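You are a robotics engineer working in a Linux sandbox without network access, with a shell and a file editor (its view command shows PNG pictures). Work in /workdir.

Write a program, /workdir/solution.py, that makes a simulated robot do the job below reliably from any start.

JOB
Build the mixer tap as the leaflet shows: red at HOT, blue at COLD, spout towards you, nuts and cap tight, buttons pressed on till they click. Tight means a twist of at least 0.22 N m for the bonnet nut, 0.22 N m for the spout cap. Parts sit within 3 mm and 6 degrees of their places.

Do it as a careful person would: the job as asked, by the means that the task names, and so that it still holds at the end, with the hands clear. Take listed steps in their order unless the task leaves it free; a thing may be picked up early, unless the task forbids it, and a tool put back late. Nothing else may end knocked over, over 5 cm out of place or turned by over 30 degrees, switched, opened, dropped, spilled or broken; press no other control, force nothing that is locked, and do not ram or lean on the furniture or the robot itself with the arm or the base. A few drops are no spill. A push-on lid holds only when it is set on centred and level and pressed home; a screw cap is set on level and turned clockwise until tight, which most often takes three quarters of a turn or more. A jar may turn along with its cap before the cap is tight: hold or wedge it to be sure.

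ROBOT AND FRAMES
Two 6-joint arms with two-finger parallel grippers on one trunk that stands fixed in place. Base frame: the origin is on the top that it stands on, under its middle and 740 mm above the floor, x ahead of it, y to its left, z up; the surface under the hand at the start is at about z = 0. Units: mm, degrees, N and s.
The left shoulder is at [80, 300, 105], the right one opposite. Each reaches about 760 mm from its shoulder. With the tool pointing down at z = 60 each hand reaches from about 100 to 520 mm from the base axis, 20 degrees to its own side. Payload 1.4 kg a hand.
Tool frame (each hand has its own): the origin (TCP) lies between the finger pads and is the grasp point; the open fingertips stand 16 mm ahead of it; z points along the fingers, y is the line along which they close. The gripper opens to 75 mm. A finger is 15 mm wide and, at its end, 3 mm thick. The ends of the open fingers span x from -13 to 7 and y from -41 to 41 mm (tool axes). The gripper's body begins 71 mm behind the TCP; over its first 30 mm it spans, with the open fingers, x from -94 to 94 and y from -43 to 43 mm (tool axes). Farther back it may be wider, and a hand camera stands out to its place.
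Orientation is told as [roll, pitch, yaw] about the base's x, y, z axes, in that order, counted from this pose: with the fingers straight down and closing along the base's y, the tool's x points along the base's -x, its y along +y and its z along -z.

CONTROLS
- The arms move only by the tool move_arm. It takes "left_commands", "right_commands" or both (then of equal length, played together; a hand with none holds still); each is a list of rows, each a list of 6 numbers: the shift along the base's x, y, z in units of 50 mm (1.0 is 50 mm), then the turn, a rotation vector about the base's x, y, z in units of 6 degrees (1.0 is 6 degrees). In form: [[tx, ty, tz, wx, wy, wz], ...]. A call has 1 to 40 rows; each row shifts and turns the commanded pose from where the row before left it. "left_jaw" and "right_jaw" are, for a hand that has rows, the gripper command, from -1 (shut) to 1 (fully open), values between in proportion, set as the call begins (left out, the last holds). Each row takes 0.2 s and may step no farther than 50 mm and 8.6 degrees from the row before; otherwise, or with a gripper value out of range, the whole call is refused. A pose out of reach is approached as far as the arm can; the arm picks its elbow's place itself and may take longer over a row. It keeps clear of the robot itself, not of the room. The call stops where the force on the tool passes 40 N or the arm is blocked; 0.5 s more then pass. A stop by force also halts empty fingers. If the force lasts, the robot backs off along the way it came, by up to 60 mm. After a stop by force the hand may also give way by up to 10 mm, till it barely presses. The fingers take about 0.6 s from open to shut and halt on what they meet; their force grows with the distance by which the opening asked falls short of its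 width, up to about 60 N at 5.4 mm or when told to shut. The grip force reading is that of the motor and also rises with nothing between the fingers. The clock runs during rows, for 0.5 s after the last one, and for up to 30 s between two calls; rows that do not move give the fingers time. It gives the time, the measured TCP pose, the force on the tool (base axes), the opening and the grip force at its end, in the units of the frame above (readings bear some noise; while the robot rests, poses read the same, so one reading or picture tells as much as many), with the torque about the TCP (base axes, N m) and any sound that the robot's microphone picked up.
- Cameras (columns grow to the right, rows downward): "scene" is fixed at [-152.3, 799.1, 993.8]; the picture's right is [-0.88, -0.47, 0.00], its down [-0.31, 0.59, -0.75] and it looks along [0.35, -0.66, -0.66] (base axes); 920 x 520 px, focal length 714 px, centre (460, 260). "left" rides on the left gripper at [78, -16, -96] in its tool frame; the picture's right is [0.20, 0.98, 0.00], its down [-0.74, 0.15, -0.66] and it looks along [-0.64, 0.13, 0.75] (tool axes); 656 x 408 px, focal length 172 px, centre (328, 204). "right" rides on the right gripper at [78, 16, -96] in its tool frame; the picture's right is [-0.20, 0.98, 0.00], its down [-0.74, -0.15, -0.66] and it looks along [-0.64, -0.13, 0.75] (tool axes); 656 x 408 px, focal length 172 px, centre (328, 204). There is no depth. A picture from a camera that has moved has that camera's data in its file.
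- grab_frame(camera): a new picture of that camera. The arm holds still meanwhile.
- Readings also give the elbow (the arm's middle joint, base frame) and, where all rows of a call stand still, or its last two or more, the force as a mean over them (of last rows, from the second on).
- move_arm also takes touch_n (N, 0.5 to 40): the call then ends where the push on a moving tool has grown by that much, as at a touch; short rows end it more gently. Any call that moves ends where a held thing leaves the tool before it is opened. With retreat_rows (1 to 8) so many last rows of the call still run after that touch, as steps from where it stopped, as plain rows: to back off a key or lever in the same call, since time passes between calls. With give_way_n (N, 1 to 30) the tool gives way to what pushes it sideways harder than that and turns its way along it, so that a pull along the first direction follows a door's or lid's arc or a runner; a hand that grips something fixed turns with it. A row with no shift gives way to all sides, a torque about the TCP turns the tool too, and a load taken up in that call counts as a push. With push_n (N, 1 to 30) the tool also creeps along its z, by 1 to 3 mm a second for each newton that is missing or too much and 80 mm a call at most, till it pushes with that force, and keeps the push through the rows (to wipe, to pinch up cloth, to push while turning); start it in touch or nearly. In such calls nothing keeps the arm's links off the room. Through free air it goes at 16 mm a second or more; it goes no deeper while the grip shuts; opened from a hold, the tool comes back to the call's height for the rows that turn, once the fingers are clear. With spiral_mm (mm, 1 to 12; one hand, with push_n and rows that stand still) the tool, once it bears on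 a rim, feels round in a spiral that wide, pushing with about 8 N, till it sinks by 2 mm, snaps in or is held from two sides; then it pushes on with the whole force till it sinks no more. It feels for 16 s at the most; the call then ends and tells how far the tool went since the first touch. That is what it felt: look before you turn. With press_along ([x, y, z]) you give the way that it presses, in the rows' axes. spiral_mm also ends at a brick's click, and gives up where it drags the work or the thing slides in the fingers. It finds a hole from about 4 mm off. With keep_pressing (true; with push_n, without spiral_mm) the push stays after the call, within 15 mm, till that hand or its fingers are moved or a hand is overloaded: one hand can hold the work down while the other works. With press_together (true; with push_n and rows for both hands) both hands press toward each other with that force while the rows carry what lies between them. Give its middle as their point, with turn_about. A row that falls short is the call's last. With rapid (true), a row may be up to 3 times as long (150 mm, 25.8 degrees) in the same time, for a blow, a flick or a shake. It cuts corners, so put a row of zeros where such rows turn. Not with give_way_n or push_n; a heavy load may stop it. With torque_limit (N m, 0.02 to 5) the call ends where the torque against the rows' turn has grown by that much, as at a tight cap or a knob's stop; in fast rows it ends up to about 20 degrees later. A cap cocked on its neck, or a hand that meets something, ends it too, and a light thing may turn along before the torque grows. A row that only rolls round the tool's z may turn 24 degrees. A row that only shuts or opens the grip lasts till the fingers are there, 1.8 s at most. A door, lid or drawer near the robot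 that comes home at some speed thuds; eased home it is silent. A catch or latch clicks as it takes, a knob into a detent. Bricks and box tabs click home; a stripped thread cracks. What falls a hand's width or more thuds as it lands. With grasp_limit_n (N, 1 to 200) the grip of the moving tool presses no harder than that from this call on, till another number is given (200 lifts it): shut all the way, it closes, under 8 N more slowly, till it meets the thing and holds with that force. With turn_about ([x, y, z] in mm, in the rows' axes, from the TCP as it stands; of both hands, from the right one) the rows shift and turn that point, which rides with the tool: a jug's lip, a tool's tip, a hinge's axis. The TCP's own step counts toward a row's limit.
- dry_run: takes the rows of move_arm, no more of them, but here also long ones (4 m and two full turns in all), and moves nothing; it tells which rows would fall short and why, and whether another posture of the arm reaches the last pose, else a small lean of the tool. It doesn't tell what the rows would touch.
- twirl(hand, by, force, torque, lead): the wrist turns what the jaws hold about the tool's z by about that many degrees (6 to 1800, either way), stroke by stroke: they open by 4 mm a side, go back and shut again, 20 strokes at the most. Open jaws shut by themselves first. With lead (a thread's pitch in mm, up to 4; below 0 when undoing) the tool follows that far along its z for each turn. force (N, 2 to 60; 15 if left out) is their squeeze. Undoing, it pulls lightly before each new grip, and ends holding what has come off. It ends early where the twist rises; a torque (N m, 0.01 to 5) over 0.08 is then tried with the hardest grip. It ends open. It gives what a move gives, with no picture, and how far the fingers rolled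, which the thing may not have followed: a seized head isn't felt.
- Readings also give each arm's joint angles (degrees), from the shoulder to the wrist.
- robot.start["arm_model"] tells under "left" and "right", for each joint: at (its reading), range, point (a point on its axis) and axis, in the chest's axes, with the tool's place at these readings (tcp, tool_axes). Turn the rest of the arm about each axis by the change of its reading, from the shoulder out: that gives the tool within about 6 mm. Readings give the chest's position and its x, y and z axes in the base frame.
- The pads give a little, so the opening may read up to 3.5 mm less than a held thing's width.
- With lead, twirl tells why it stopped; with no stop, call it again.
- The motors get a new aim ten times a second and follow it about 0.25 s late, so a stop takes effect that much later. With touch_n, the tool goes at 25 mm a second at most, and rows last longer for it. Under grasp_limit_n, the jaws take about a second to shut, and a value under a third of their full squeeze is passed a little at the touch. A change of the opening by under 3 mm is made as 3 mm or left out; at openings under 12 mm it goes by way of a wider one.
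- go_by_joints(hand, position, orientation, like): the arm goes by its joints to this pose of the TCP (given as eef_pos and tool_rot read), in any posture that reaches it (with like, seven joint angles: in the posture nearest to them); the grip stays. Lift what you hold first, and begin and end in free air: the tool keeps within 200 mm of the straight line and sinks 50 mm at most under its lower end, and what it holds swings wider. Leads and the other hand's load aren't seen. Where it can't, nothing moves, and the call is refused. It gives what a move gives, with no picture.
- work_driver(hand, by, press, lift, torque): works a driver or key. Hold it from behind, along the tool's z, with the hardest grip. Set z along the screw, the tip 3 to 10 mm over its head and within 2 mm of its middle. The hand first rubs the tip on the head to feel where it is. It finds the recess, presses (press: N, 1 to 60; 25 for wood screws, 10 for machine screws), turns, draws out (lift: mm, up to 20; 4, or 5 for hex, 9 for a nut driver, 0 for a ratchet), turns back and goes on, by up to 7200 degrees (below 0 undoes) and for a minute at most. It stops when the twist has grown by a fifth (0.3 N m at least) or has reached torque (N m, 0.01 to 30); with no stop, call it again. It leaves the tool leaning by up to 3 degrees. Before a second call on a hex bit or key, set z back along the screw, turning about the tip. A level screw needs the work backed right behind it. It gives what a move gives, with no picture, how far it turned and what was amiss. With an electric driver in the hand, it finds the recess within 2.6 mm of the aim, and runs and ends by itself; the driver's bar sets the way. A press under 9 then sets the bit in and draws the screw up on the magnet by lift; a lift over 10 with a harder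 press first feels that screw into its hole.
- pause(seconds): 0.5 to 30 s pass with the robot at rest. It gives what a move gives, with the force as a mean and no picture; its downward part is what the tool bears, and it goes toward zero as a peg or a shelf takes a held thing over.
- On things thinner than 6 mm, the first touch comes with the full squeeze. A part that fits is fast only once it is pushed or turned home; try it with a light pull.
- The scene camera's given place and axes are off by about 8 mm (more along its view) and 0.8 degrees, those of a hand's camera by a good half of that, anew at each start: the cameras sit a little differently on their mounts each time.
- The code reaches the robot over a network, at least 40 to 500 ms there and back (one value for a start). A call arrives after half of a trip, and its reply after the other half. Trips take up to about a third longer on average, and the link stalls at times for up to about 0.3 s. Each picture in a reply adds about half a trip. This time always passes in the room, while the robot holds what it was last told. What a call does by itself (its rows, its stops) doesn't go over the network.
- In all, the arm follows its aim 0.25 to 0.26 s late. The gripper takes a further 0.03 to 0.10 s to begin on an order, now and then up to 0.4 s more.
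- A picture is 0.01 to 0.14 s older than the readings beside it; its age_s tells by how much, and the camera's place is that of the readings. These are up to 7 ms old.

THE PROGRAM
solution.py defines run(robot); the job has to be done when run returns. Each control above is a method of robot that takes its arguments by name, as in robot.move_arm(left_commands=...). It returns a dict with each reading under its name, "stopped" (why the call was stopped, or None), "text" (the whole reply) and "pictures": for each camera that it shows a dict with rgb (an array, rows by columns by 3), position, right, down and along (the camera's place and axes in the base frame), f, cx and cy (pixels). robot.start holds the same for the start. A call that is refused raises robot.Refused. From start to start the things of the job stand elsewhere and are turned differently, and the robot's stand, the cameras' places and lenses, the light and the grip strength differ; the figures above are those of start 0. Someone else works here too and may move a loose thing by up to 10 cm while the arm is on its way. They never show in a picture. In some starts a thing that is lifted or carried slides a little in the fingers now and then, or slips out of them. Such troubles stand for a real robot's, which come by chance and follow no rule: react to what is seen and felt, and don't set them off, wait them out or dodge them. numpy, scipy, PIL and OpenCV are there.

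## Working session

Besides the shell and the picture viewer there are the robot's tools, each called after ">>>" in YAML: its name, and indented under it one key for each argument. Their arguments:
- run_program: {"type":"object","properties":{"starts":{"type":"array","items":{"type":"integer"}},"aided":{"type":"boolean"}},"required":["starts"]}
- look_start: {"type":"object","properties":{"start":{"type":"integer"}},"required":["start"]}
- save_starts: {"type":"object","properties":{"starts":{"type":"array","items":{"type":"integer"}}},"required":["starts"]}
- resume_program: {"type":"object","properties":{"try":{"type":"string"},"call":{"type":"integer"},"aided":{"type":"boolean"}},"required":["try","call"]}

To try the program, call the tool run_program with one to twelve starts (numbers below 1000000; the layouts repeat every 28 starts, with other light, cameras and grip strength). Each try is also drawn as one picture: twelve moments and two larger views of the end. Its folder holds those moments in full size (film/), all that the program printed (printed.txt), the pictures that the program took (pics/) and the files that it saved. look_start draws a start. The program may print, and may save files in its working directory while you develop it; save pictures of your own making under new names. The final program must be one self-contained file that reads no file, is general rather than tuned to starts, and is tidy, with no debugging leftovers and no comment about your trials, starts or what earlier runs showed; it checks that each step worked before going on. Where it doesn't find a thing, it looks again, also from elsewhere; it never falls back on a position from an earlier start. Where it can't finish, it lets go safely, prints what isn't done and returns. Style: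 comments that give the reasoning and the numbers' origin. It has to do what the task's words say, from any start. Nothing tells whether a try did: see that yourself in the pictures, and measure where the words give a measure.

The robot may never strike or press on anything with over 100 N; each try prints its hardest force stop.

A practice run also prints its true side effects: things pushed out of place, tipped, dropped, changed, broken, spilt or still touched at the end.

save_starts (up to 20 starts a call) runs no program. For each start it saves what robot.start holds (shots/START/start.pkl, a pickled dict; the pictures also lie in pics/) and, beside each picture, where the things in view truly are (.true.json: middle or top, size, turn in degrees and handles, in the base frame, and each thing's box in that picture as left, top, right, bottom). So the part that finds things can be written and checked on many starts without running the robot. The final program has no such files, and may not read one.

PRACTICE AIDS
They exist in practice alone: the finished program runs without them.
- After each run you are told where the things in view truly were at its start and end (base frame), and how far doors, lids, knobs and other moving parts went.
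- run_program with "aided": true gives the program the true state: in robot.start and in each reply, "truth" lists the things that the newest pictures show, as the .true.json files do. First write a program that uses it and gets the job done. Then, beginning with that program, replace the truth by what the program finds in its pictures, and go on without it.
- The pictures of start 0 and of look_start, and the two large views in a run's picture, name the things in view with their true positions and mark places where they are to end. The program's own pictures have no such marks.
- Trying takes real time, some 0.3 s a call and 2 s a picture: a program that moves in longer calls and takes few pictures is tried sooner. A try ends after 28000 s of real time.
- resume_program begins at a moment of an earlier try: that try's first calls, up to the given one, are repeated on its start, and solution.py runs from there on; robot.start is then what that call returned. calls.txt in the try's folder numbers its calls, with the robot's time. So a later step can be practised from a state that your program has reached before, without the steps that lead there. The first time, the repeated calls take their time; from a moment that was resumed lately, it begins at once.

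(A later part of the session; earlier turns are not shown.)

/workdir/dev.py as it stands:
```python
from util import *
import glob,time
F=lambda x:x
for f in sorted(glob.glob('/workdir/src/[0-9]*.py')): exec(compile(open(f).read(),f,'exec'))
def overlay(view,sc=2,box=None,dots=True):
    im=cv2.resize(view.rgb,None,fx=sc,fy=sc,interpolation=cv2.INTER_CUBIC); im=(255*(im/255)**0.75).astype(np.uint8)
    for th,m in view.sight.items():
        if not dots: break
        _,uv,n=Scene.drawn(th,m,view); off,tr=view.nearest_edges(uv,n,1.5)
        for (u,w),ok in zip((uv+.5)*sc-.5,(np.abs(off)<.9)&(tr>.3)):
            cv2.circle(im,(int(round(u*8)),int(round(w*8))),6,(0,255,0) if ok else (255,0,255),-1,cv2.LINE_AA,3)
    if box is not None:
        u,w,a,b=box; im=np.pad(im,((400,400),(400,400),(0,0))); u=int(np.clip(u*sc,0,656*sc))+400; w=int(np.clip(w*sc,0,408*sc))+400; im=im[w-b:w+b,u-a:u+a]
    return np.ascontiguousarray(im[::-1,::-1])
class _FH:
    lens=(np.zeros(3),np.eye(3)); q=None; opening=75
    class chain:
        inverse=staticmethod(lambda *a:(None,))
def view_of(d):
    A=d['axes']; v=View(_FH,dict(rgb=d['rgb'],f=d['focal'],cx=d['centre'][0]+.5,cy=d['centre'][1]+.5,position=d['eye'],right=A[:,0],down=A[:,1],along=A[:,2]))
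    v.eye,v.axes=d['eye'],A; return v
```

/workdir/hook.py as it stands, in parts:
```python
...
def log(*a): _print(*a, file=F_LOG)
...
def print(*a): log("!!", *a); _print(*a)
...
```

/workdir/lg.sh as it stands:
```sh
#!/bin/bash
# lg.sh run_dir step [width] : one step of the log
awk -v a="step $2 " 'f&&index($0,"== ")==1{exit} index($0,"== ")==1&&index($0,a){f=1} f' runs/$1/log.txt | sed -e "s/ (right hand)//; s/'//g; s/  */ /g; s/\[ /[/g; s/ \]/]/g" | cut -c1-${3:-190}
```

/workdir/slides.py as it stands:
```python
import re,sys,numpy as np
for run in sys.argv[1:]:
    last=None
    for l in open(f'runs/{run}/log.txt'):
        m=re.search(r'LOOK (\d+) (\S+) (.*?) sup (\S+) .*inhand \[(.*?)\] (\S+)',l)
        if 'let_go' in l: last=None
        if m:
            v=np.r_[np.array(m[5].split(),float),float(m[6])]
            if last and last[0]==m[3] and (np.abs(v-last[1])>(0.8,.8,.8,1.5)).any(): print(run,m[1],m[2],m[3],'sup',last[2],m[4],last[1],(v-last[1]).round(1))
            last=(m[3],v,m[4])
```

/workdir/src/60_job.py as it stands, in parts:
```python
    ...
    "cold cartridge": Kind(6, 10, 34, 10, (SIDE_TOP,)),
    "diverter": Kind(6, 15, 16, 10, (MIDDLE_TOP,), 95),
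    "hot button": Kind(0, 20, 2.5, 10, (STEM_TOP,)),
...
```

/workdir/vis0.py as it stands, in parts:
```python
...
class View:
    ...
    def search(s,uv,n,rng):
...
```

```bash
cd /workdir && for s in 30 37; do grep -B3 -A12 "slipped" runs/014_start$s/log.txt | grep -E "slipped|left the tool|take |CAND" | sed -e "s/ (right hand)//; s/'//g; s/  */ /g; s/\[ /[/g; s/ sw .*//" | cut -c1-175; done; ./lg.sh 014_start38 14 150 | grep -v settle | awk '/insert.travel/{f=1} f' | sed -e 's/ sw [-0-9.]*//; s/ hd [-0-9.]*//; s/diverter//' | head -24; python3 slides.py 2>/dev/null | tail -15
```

```text
 66 #41 r place/take 4 tcp [2.8 290. 43.9] F [-2.1 -2. -0.8] w 54.5 g 31.7 foot [4.4 290. 28.7]
 LOOK 18 place/take base plate sup 0.84 at [5.2 289.2 28.5] tilt [0.1 0.1] hd 89.2
 70 #43 r insert/travel 19 tcp [2.3 61.6 135.2] F [0.2 0.1 0.4] w 27.5 g 0.1 foot [2.7 62.2 119.1] stopped in row 13: the held thing left the tool
!! Trouble: the base plate slipped out of the fingers.
 CAND [base plate] 0 2 [(0.24, 0.21, [294.0, -28.0]), (0.25, 0.16, [385.0, -21.0]), (0.23, 0.14, [634.0, -248.0])]
 CAND [base plate] 14 2 [(0.29, 0.35, [334.0, 408.0]), (0.28, 0.32, [311.0, 410.0]), (0.25, 0.32, [290.0, 410.0])]
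 CAND [base plate] 0 3 [(0.3, 0.31, [384.0, -93.0]), (0.2, 0.19, [298.0, -27.0]), (0.26, 0.14, [388.0, -41.0])]
 CAND [base plate] 14 3 [(0.36, 0.34, [371.0, -100.0]), (0.29, 0.35, [334.0, 408.0]), (0.28, 0.32, [311.0, 410.0])]
 772 #373 r place/take 4 tcp [138.7 -125.9 40. ] F [-1.5 0.7 -0.9] w 49.0 g 35.8 foot [138.7 -125.6 16.4]
 LOOK 133 place/take bell cover sup 0.78 at [137.8 -125.6 16.3] tilt [0.1 -0.6] hd 0.2
 776 #375 r insert/travel 20 tcp [48. -107.9 143.2] F [1.1 -1. 0.5] w 20.7 g 0.0 foot [47.7 -108. 119.9] stopped in row 12: the held thing left the tool
!! Trouble: the bell cover slipped out of the fingers.
 CAND [bell cover] 0 2 [(0.99, 0.75, [402.0, -338.0]), (0.48, 0.16, [370.0, 194.0]), (0.39, 0.16, [390.0, -410.0])]
 843 #419 l relay/take 4 tcp [187.9 352.5 40.9] F [-2.8 -0.3 -0.8] w 42.5 g 35.2 foot [188.3 352.5 18. ]
 LOOK 148 relay/take tap knob sup 0.6 at [187.2 352.1 18. ] tilt [-0.6 0.2] hd 0.3
 846 #421 l set_down/travel 20 tcp [73.3 284.9 69.2] F [1.9 -1.2 0.3] w 8.2 g 0.1 foot [72.6 284.6 46. ] stopped in row 8 (left hand): the held thing left the tool
!! Trouble: the tap knob slipped out of the fingers.
 CAND [tap knob] 0 2 [(0.88, 0.63, [442.0, 111.0]), (0.24, 0.21, [536.0, -174.0]), (0.27, 0.17, [607.0, -214.0])]
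 1178 #566 r insert/travel 16 tcp [0.2 -0.7 150.] F [1. 0.3 0.7] w 13.7 g 33.2 foot [0.9 -0.7 117.8]
 LOOK 195 place/insert  sup 0.68 at [1.6 -2. 115.4] tilt [2. 1.3] inhand [-0.6 -0.4 34.8] -3.3 
 LOOK 196 insert/align  sup 0.79 at [-0. 0. 110.8] tilt [0.2 -0.2] inhand [-1. -0.5 35.5] -3.5 
 1184 #571 r insert/touch 6 {touch_n: 10} tcp [-4. -1.5 141.7] F [-1.7 -0.8 0.] w 13.7 g 32.1 foot [-0.9 -0.2 106.3] stopped in row 4: TOUCH
 LOOK 197 insert/arrived  sup 0.69 at [-0. 0.3 104.9] tilt [0.8 0.2] inhand [-1.6 -0.5 37.2] -4.7 
 1202 #573 r insert/push 3 {push_n: 10, press_along: [0, 0, -1], spiral_mm: 3} tcp [-3.8 -2.1 141.3] F [0.4 -0.2 8.3] w 13.7 g 32.5 foot [-0.6 -0.3 10
 LOOK 198 insert/arrived  sup 0.83 at [-0.9 -0.1 104.7] tilt [1.8 -0.1] inhand [-1.5 -0.5 37.2] -4.8 
 1204 #575 r place/insert 4 tcp [-3.2 -4. 147.3] F [1.2 0.2 0.6] w 13.7 g 32.3 foot [1.3 -2.6 110.4]
 LOOK 199 place/insert  sup 0.92 at [2.2 -2.7 109.3] tilt [-0.7 0.4] inhand [-2. -0.5 37.6] -4.3 
 LOOK 200 insert/align  sup 0.92 at [1. 0.9 112.] tilt [-0.1 -0.3] inhand [-2.1 -0.6 37.7] -4.4 
 LOOK 201 insert/align  sup 0.88 at [0.8 -0.2 111.3] tilt [-0. 0.] inhand [-2.2 -0.6 37.8] -4.4 
 LOOK 202 insert/align  sup 0.92 at [-0.6 -0.9 110.7] tilt [0.1 0.] inhand [-2.2 -0.6 37.9] -4.4 
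 1216 #586 r insert/touch 6 {touch_n: 10} tcp [-4.9 -2.2 141.8] F [-1.5 -0.1 -1.5] w 13.7 g 32.8 foot [0.1 -0.4 104.2] stopped in row 4: TOUCH
 LOOK 203 insert/arrived  sup 0.73 at [0.5 -0.4 104.5] tilt [-0.3 -0.1] inhand [-2.3 -0.6 37.9] -4.4 
 1234 #588 r insert/push 3 {push_n: 10, press_along: [0, 0, -1], spiral_mm: 3} tcp [-4.5 -3.1 141.7] F [1.2 1.9 7.8] w 13.7 g 33.3 foot [0.4 -0.8 104.
 LOOK 204 insert/arrived  sup 0.91 at [0.3 -0.4 104.2] tilt [0.2 -0.9] inhand [-2.3 -0.6 38.] -4.4 
 1236 #590 r place/insert 4 tcp [-1.6 -2. 148.7] F [-0.9 -0.8 -0.6] w 13.7 g 33.2 foot [3.7 -0.3 111.]
 LOOK 205 place/insert  sup 0.96 at [4.2 -0.9 110.7] tilt [-0.6 0.3] inhand [-2.3 -0.7 38.] -4.5 
 LOOK 206 insert/align  sup 0.96 at [0.5 0.2 110.6] tilt [0. -0.1] inhand [-2.4 -0.7 38.1] -4.5 
 LOOK 207 insert/align  sup 0.96 at [0.2 -0.1 111.1] tilt [-0.1 -0.1] inhand [-2.4 -0.7 38.1] -4.5 
 1246 #598 r insert/touch 6 {touch_n: 10} tcp [-6.9 -2.8 141.5] F [-0.7 -0.7 0.3] w 13.7 g 33.4 foot [-1.6 -0.8 103.8] stopped in row 5: TOUCH
 LOOK 208 insert/arrived  sup 0.82 at [-1.5 -1. 104.1] tilt [-0.4 -0.2] inhand [-2.4 -0.7 38.1] -4.5 
 1264 #600 r insert/push 3 {push_n: 10, press_along: [0, 0, -1], spiral_mm: 3} tcp [-6.7 -4.1 141.1] F [1.1 0.5 10.5] w 13.7 g 33.2 foot [-2.1 -2.1 10
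 LOOK 209 insert/arrived  sup 0.91 at [-2.3 -1.4 103.7] tilt [0.7 -0.5] inhand [-2.4 -0.7 38.2] -4.5 
```

```bash
cd /workdir && ./lg.sh 014_start38 14 150 | grep LOOK | sed -e 's/ sw [-0-9.]*//; s/ hd [-0-9.]*//; s/diverter//' | sed -n '6,10p;26,40p'; python3 cr.py 014_start38 390 diverter:30:194,195,197,203:d diverter:30:194,195,197,203
```

```text
 LOOK 192 take/approach  sup 0.77 at [-82.1 187.7 -0.1] tilt [0. 0.] 
 LOOK 193 take/approach  sup 0.86 at [-81.9 187.7 -0.2] tilt [0. 0.] {bonnet nut: 0.05}
 LOOK 194 place/take  sup 0.74 at [-80.9 186.4 12.2] tilt [0.3 0.7] inhand [-0.1 -0.4 32.3] -0.9 
 LOOK 195 place/insert  sup 0.68 at [1.6 -2. 115.4] tilt [2. 1.3] inhand [-0.6 -0.4 34.8] -3.3 
 LOOK 196 insert/align  sup 0.79 at [-0. 0. 110.8] tilt [0.2 -0.2] inhand [-1. -0.5 35.5] -3.5 
 LOOK 212 insert/align  sup 0.83 at [0.1 0.5 111.] tilt [-0. 0.] inhand [-2.5 -0.7 38.3] -4.5 
 LOOK 213 insert/arrived  sup 0.75 at [-1.2 -0.2 103.9] tilt [-0.5 -0.2] inhand [-2.5 -0.7 38.3] -4.5 
 LOOK 214 insert/arrived  sup 0.75 at [-2. -0.7 103.7] tilt [0.4 -0.5] inhand [-2.5 -0.7 38.3] -4.6 
 LOOK 215 place/insert  sup 0.88 at [3. -0.2 109.3] tilt [-0.6 0.1] inhand [-2.5 -0.7 38.4] -4.6 
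 LOOK 216 recover/set_down  sup 0.84 at [-82.5 189.9 12.4] tilt [-0.3 -0.3] inhand [-2.5 -0.7 38.3] -4.5 
 LOOK 217 recover/set_down  sup 0.74 at [-83.7 185.3 -0.2] tilt [0. 0.] 
 LOOK 218 take/approach  sup 0.84 at [-83.9 185. -0.2] tilt [0. 0.] 
 LOOK 219 take/approach  sup 0.86 at [-84. 184.9 -0.2] tilt [0. 0.] {bonnet nut: 0.04, hot button: 0.4}
 LOOK 220 place/take  sup 0.77 at [-84.6 182.7 12.] tilt [-1. -0.3] inhand [0.2 -0.3 32.7] 1.7 
 LOOK 221 place/insert  sup 0.78 at [2.4 -1.2 116.4] tilt [0.5 0.4] inhand [0.5 -0.4 32.7] 1.2 {base plate: 0.1}
 LOOK 222 insert/align  sup 0.79 at [-0.8 0.7 111.7] tilt [0.2 -0.3] inhand [0.6 -0.5 32.6] 1.2 {base plate: 0.38}
 LOOK 223 insert/align  sup 0.79 at [-0.4 0.4 112.] tilt [0.1 -0.1] inhand [0.6 -0.5 32.6] 1.1 {base plate: 0.24}
 LOOK 224 insert/align  sup 0.79 at [-0.4 0.6 112.1] tilt [0.1 -0.2] inhand [0.7 -0.5 32.6] 1.1 {base plate: 0.24}
 LOOK 225 insert/arrived  sup 0.79 at [-0. 0.9 108.6] tilt [-0.2 -0.4] inhand [0.7 -0.5 32.6] 1.1 {base plate: 0.29}
 LOOK 226 insert/arrived  sup 0.8 at [0.9 0.4 92.2] tilt [3.7 -1.8] inhand [0.7 -0.6 34.4] -3.6 {base plate: 0.14}
```

View /workdir/v/a.png

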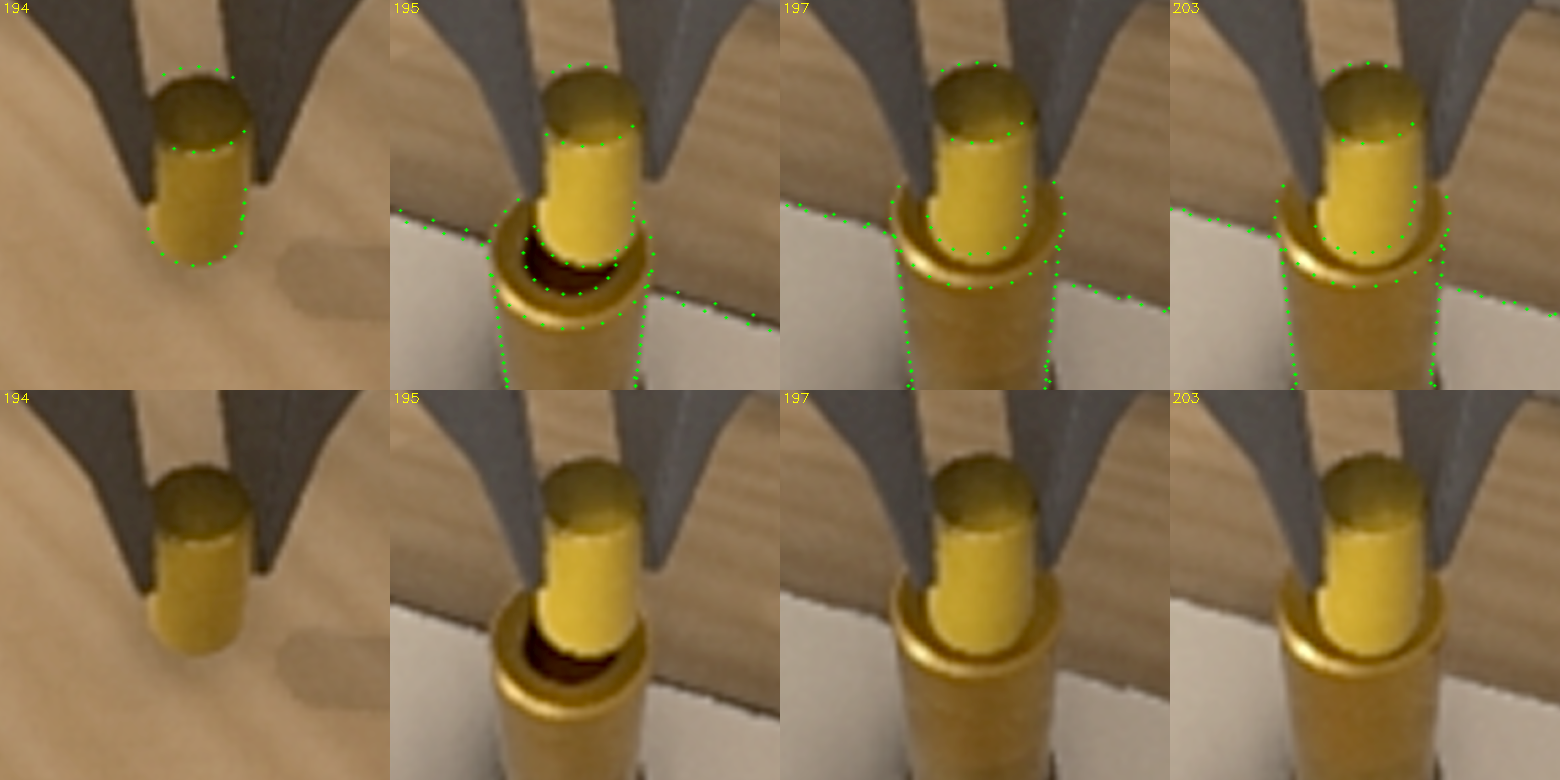

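```bash
cd /workdir && cat > slides.py <<'EOF'
import re,glob,sys,numpy as np
for f in sorted(glob.glob(f'runs/{sys.argv[1]}*/log.txt')):
    out=[];first=None;push=0
    for l in open(f):
        m=re.search(r'LOOK (\d+) (\S+) (.*?) sup (\S+) at .*inhand \[(.*?)\] (\S+)',l)
        if 'spiral_mm' in l: out.append('SPIRAL:'+name)
        if not m: continue
        v=np.r_[np.array(m[5].split(),float),float(m[6])]; name=m[3]
        if m[2].endswith('/take'): first=v; continue
        if first is None: continue
        d=v-first
        if max(abs(d[0]),abs(d[2]),abs(d[3])/2)>1.3: out.append(f"{name}#{m[1]}{'*' if 'arrived' in m[2] else ''}({d[0]:.1f},{d[2]:.1f},{d[3]:.0f}°)"); first=v
    print(f[5:16],' '.join(out))
EOF
python3 slides.py 014; cat fit2.py | head -40
```

```text
014_start30 
014_start32 SPIRAL:hot cartridge hot cartridge#67*(2.1,-0.8,1°) SPIRAL:cold cartridge cold cartridge#80*(2.1,-0.9,1°) SPIRAL:diverter diverter#214*(0.3,1.7,-3°)
014_start33 hot cartridge#60*(1.8,0.1,0°) SPIRAL:cold cartridge cold cartridge#75*(1.9,0.3,0°) SPIRAL:cold button
014_start34 
014_start36 SPIRAL:hot cartridge SPIRAL:cold cartridge cold cartridge#77*(1.6,0.4,0°) diverter#201*(0.5,1.8,-4°) spout#215(-0.3,-1.2,4°)
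014_start37 base plate#19(-0.2,4.1,3°) SPIRAL:hot cartridge hot cartridge#64*(2.1,-0.3,0°) cold cartridge#78*(2.1,0.2,0°) tap knob#156(1.4,-1.3,-1°) diverter#203*(0.5,2.1,-4°) spout#217(-1.4,0.8,1°)
014_start38 hot cartridge#58*(2.4,-0.6,0°) SPIRAL:cold cartridge SPIRAL:cold cartridge cold cartridge#78*(2.3,-0.3,0°) SPIRAL:cold button diverter#195(-0.5,2.5,-2°) diverter#197*(-1.0,2.4,-1°) SPIRAL:diverter SPIRAL:diverter SPIRAL:diverter SPIRAL:diverter SPIRAL:diverter diverter#226*(0.5,1.7,-5°)
014_start39 SPIRAL:hot cartridge hot cartridge#63*(2.6,-1.2,0°) cold cartridge#76*(-0.2,-1.5,2°) tap knob#160(-4.3,-2.7,1°) SPIRAL:bearing ring spout#213(-2.3,1.7,0°) SPIRAL:spout spout#218(0.0,0.5,-3°) SPIRAL:spout spout#223*(-0.2,1.3,3°) spout#224(0.3,-1.4,3°)
014_start41 SPIRAL:base plate hot cartridge#62*(2.5,-0.9,0°) cold cartridge#76*(1.8,0.0,0°) SPIRAL:tap knob SPIRAL:cold button SPIRAL:diverter diverter#199*(0.3,2.1,-4°)
014_start42 deck cover#32(-0.9,2.0,-0°) SPIRAL:hot cartridge SPIRAL:cold cartridge SPIRAL:tap knob SPIRAL:diverter diverter#200(-0.4,1.3,-2°) SPIRAL:diverter spout#216(-1.3,1.4,0°) SPIRAL:spout
014_start43 hot cartridge#62*(2.2,-1.0,-0°) SPIRAL:cold cartridge diverter#190(-1.4,0.7,2°) SPIRAL:diverter spout#213(0.1,-1.2,4°) spout#214(-2.0,1.1,2°)
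014_start44 hot cartridge#57*(1.6,0.9,-2°) cold cartridge#62(-2.4,-1.4,1°) SPIRAL:cold cartridge cold cartridge#75*(2.1,0.4,-0°) diverter#196(0.6,-1.6,1°) spout#210(-1.3,0.8,4°)
# fit2.py runs(comma) write? names... : refits F() values from close-up ov pickles, each sighting free in x,y
from dev import *
import re,sys
runs=sys.argv[1].split(','); write=sys.argv[2]=='1'; names=sys.argv[3:]
S=[]
for run in runs:
    last={}
    for f in sorted(glob.glob(f'runs/{run}/ov/*.pkl'),key=lambda f:int(f.split('/')[-1][:-4]))[15:]:
        d=pickle.load(open(f,'rb')); v=None
        for t in d['things']:
            if t[0] in names and t[4] is not None and not t[3] and t[1][2]<16 and np.linalg.norm(t[1]-d['eye'])<(260 if t[0] in('spout cap','spout') else 210) and t[5]>.2:
                k=(t[0],tuple(np.round(t[1][:2]/20)))
                if k in last and np.linalg.norm(last[k]-d['eye'])<8: continue
                last[k]=d['eye']; v=v or view_of(d); p=t[1].copy(); p[2]=KINDS[t[0]].stands
                S.append([v,t[0],p,t[2],t[4],[(o[0],o[1],o[2]) for o in d['things'] if o is not t and o[0] in SHAPES and np.linalg.norm(o[1]-p)<200],d['tool'],d['opening'],1 if d.get('hand','right')=='right' else -1])
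src=open('src/25_parts.py').read(); vals=[]
def sub(m): vals.append(float(m.group(1))); return f'GG[{len(vals)-1}]'
code=compile(re.sub(r'\bF\(([-0-9.]+)\)',sub,src),'parts','exec'); g=np.array(vals); g0=g.copy()
def shapes(g): d=dict(globals(),GG=g); exec(code,d); return d['SHAPES']
eye0=np.array([150.,40,200]); dep=None
for reach in (4,4,3,3,2.5,2,1.5,1.5):
    B=shapes(g); D={i:shapes(g+np.eye(len(g))[i]*(1e-3 if abs(g[i]%1-.4995)>.001 else -1e-3)) for i in (range(len(g)) if dep is None else sum(dep.values(),[]))}
    dep=dep or {n:[i for i in D if B[n].edges(eye0).shape!=D[i][n].edges(eye0).shape or np.abs(B[n].edges(eye0)-D[i][n].edges(eye0)).max()>0] for n in names}
    H=np.eye(len(g))*2; b=np.zeros(len(g)); upd=[]; res={}
    for s in S:
        v,n,p,R,old,oth,tool,op,side=s; eye=(v.eye-p)@R; m=B[n].edges(eye); P=m[:,:3]@R.T+p; ok=v.inside(P)
        for sh,q,Q in [(B[n],p,R),(hand_shape(side,round(op)),*tool)]+[(B[o[0]],o[1],o[2]) for o in oth]:
            for so in sh.solids: ok&=~so.hides((P-q)@Q,(v.eye-q)@Q,np.full(len(m),-.6 if sh is B[n] else .7))
        if n in PROPS: ok&=m[:,2]>11
        if ok.sum()<12: continue
        P=P[ok]; uv,nn=v.normals(P,m[ok,3:6]@R.T); off,tr=v.nearest_edges(uv,nn,reach); pl=v.pulls(P,nn); J=np.zeros((len(P),2+len(g))); J[:,:2]=pl[:,:2]
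        for i in dep[n]:
            m2=D[i][n].edges(eye)
            if m2.shape==m.shape: J[:,2+i]=(((m2[ok,:3]-m[ok,:3])@R.T)*pl[:,:3]).sum(1)/1e-3
        w=tr/(1+(off/(.3*reach))**2); A=(J.T*w)@J; c=(J.T*w)@off; A[:2,:2]+=np.eye(2)*5; K=np.linalg.inv(A[:2,:2])
        H+=A[2:,2:]-A[2:,:2]@K@A[:2,2:]; b+=c[2:]-A[2:,:2]@K@c[:2]; upd.append((s,K,A[:2,2:],c[:2])); res.setdefault(n,[]).append(np.mean((np.abs(off)<.5)&(tr>.3)))
    x=np.linalg.solve(H,b); g=g+x
    for s,K,A,c in upd: s[2]=s[2]+np.r_[K@(c-A@x),0]
for n in res: print(n,len(res[n]),round(np.mean(res[n]),2),' '.join(f'{g0[i]:.1f}>{g[i]:.2f}' for i in dep[n]))
it=iter(g)
```

```bash
cd /workdir && ls && wc -l src/*
```

```text
ba.pkl
ba.py
build.py
cam0.pkl
cam2.pkl
cr.py
dev.py
ex1.py
ex2.py
ex3.py
ex4.py
ex5.py
ex6.py
ex_head.py
fit2.py
hook.py
kin.py
lg.sh
off1.py
off2.py
off3.py
off4.py
off5.py
off6.py
pics
pnp.py
runs
shots
slides.py
smoke.py
solution.py
src
src_v1
st.py
start0
t1.py
t2.py
t3.py
t4.py
t5.py
t6.py
t7.py
t8.py
t9.py
util.py
v
vis0.py
  113 src/10_base.py
  150 src/20_shapes.py
  120 src/25_parts.py
  403 src/30_vision.py
  121 src/35_find.py
   69 src/40_room.py
  200 src/50_arm.py
  531 src/60_job.py
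 1707 total
```

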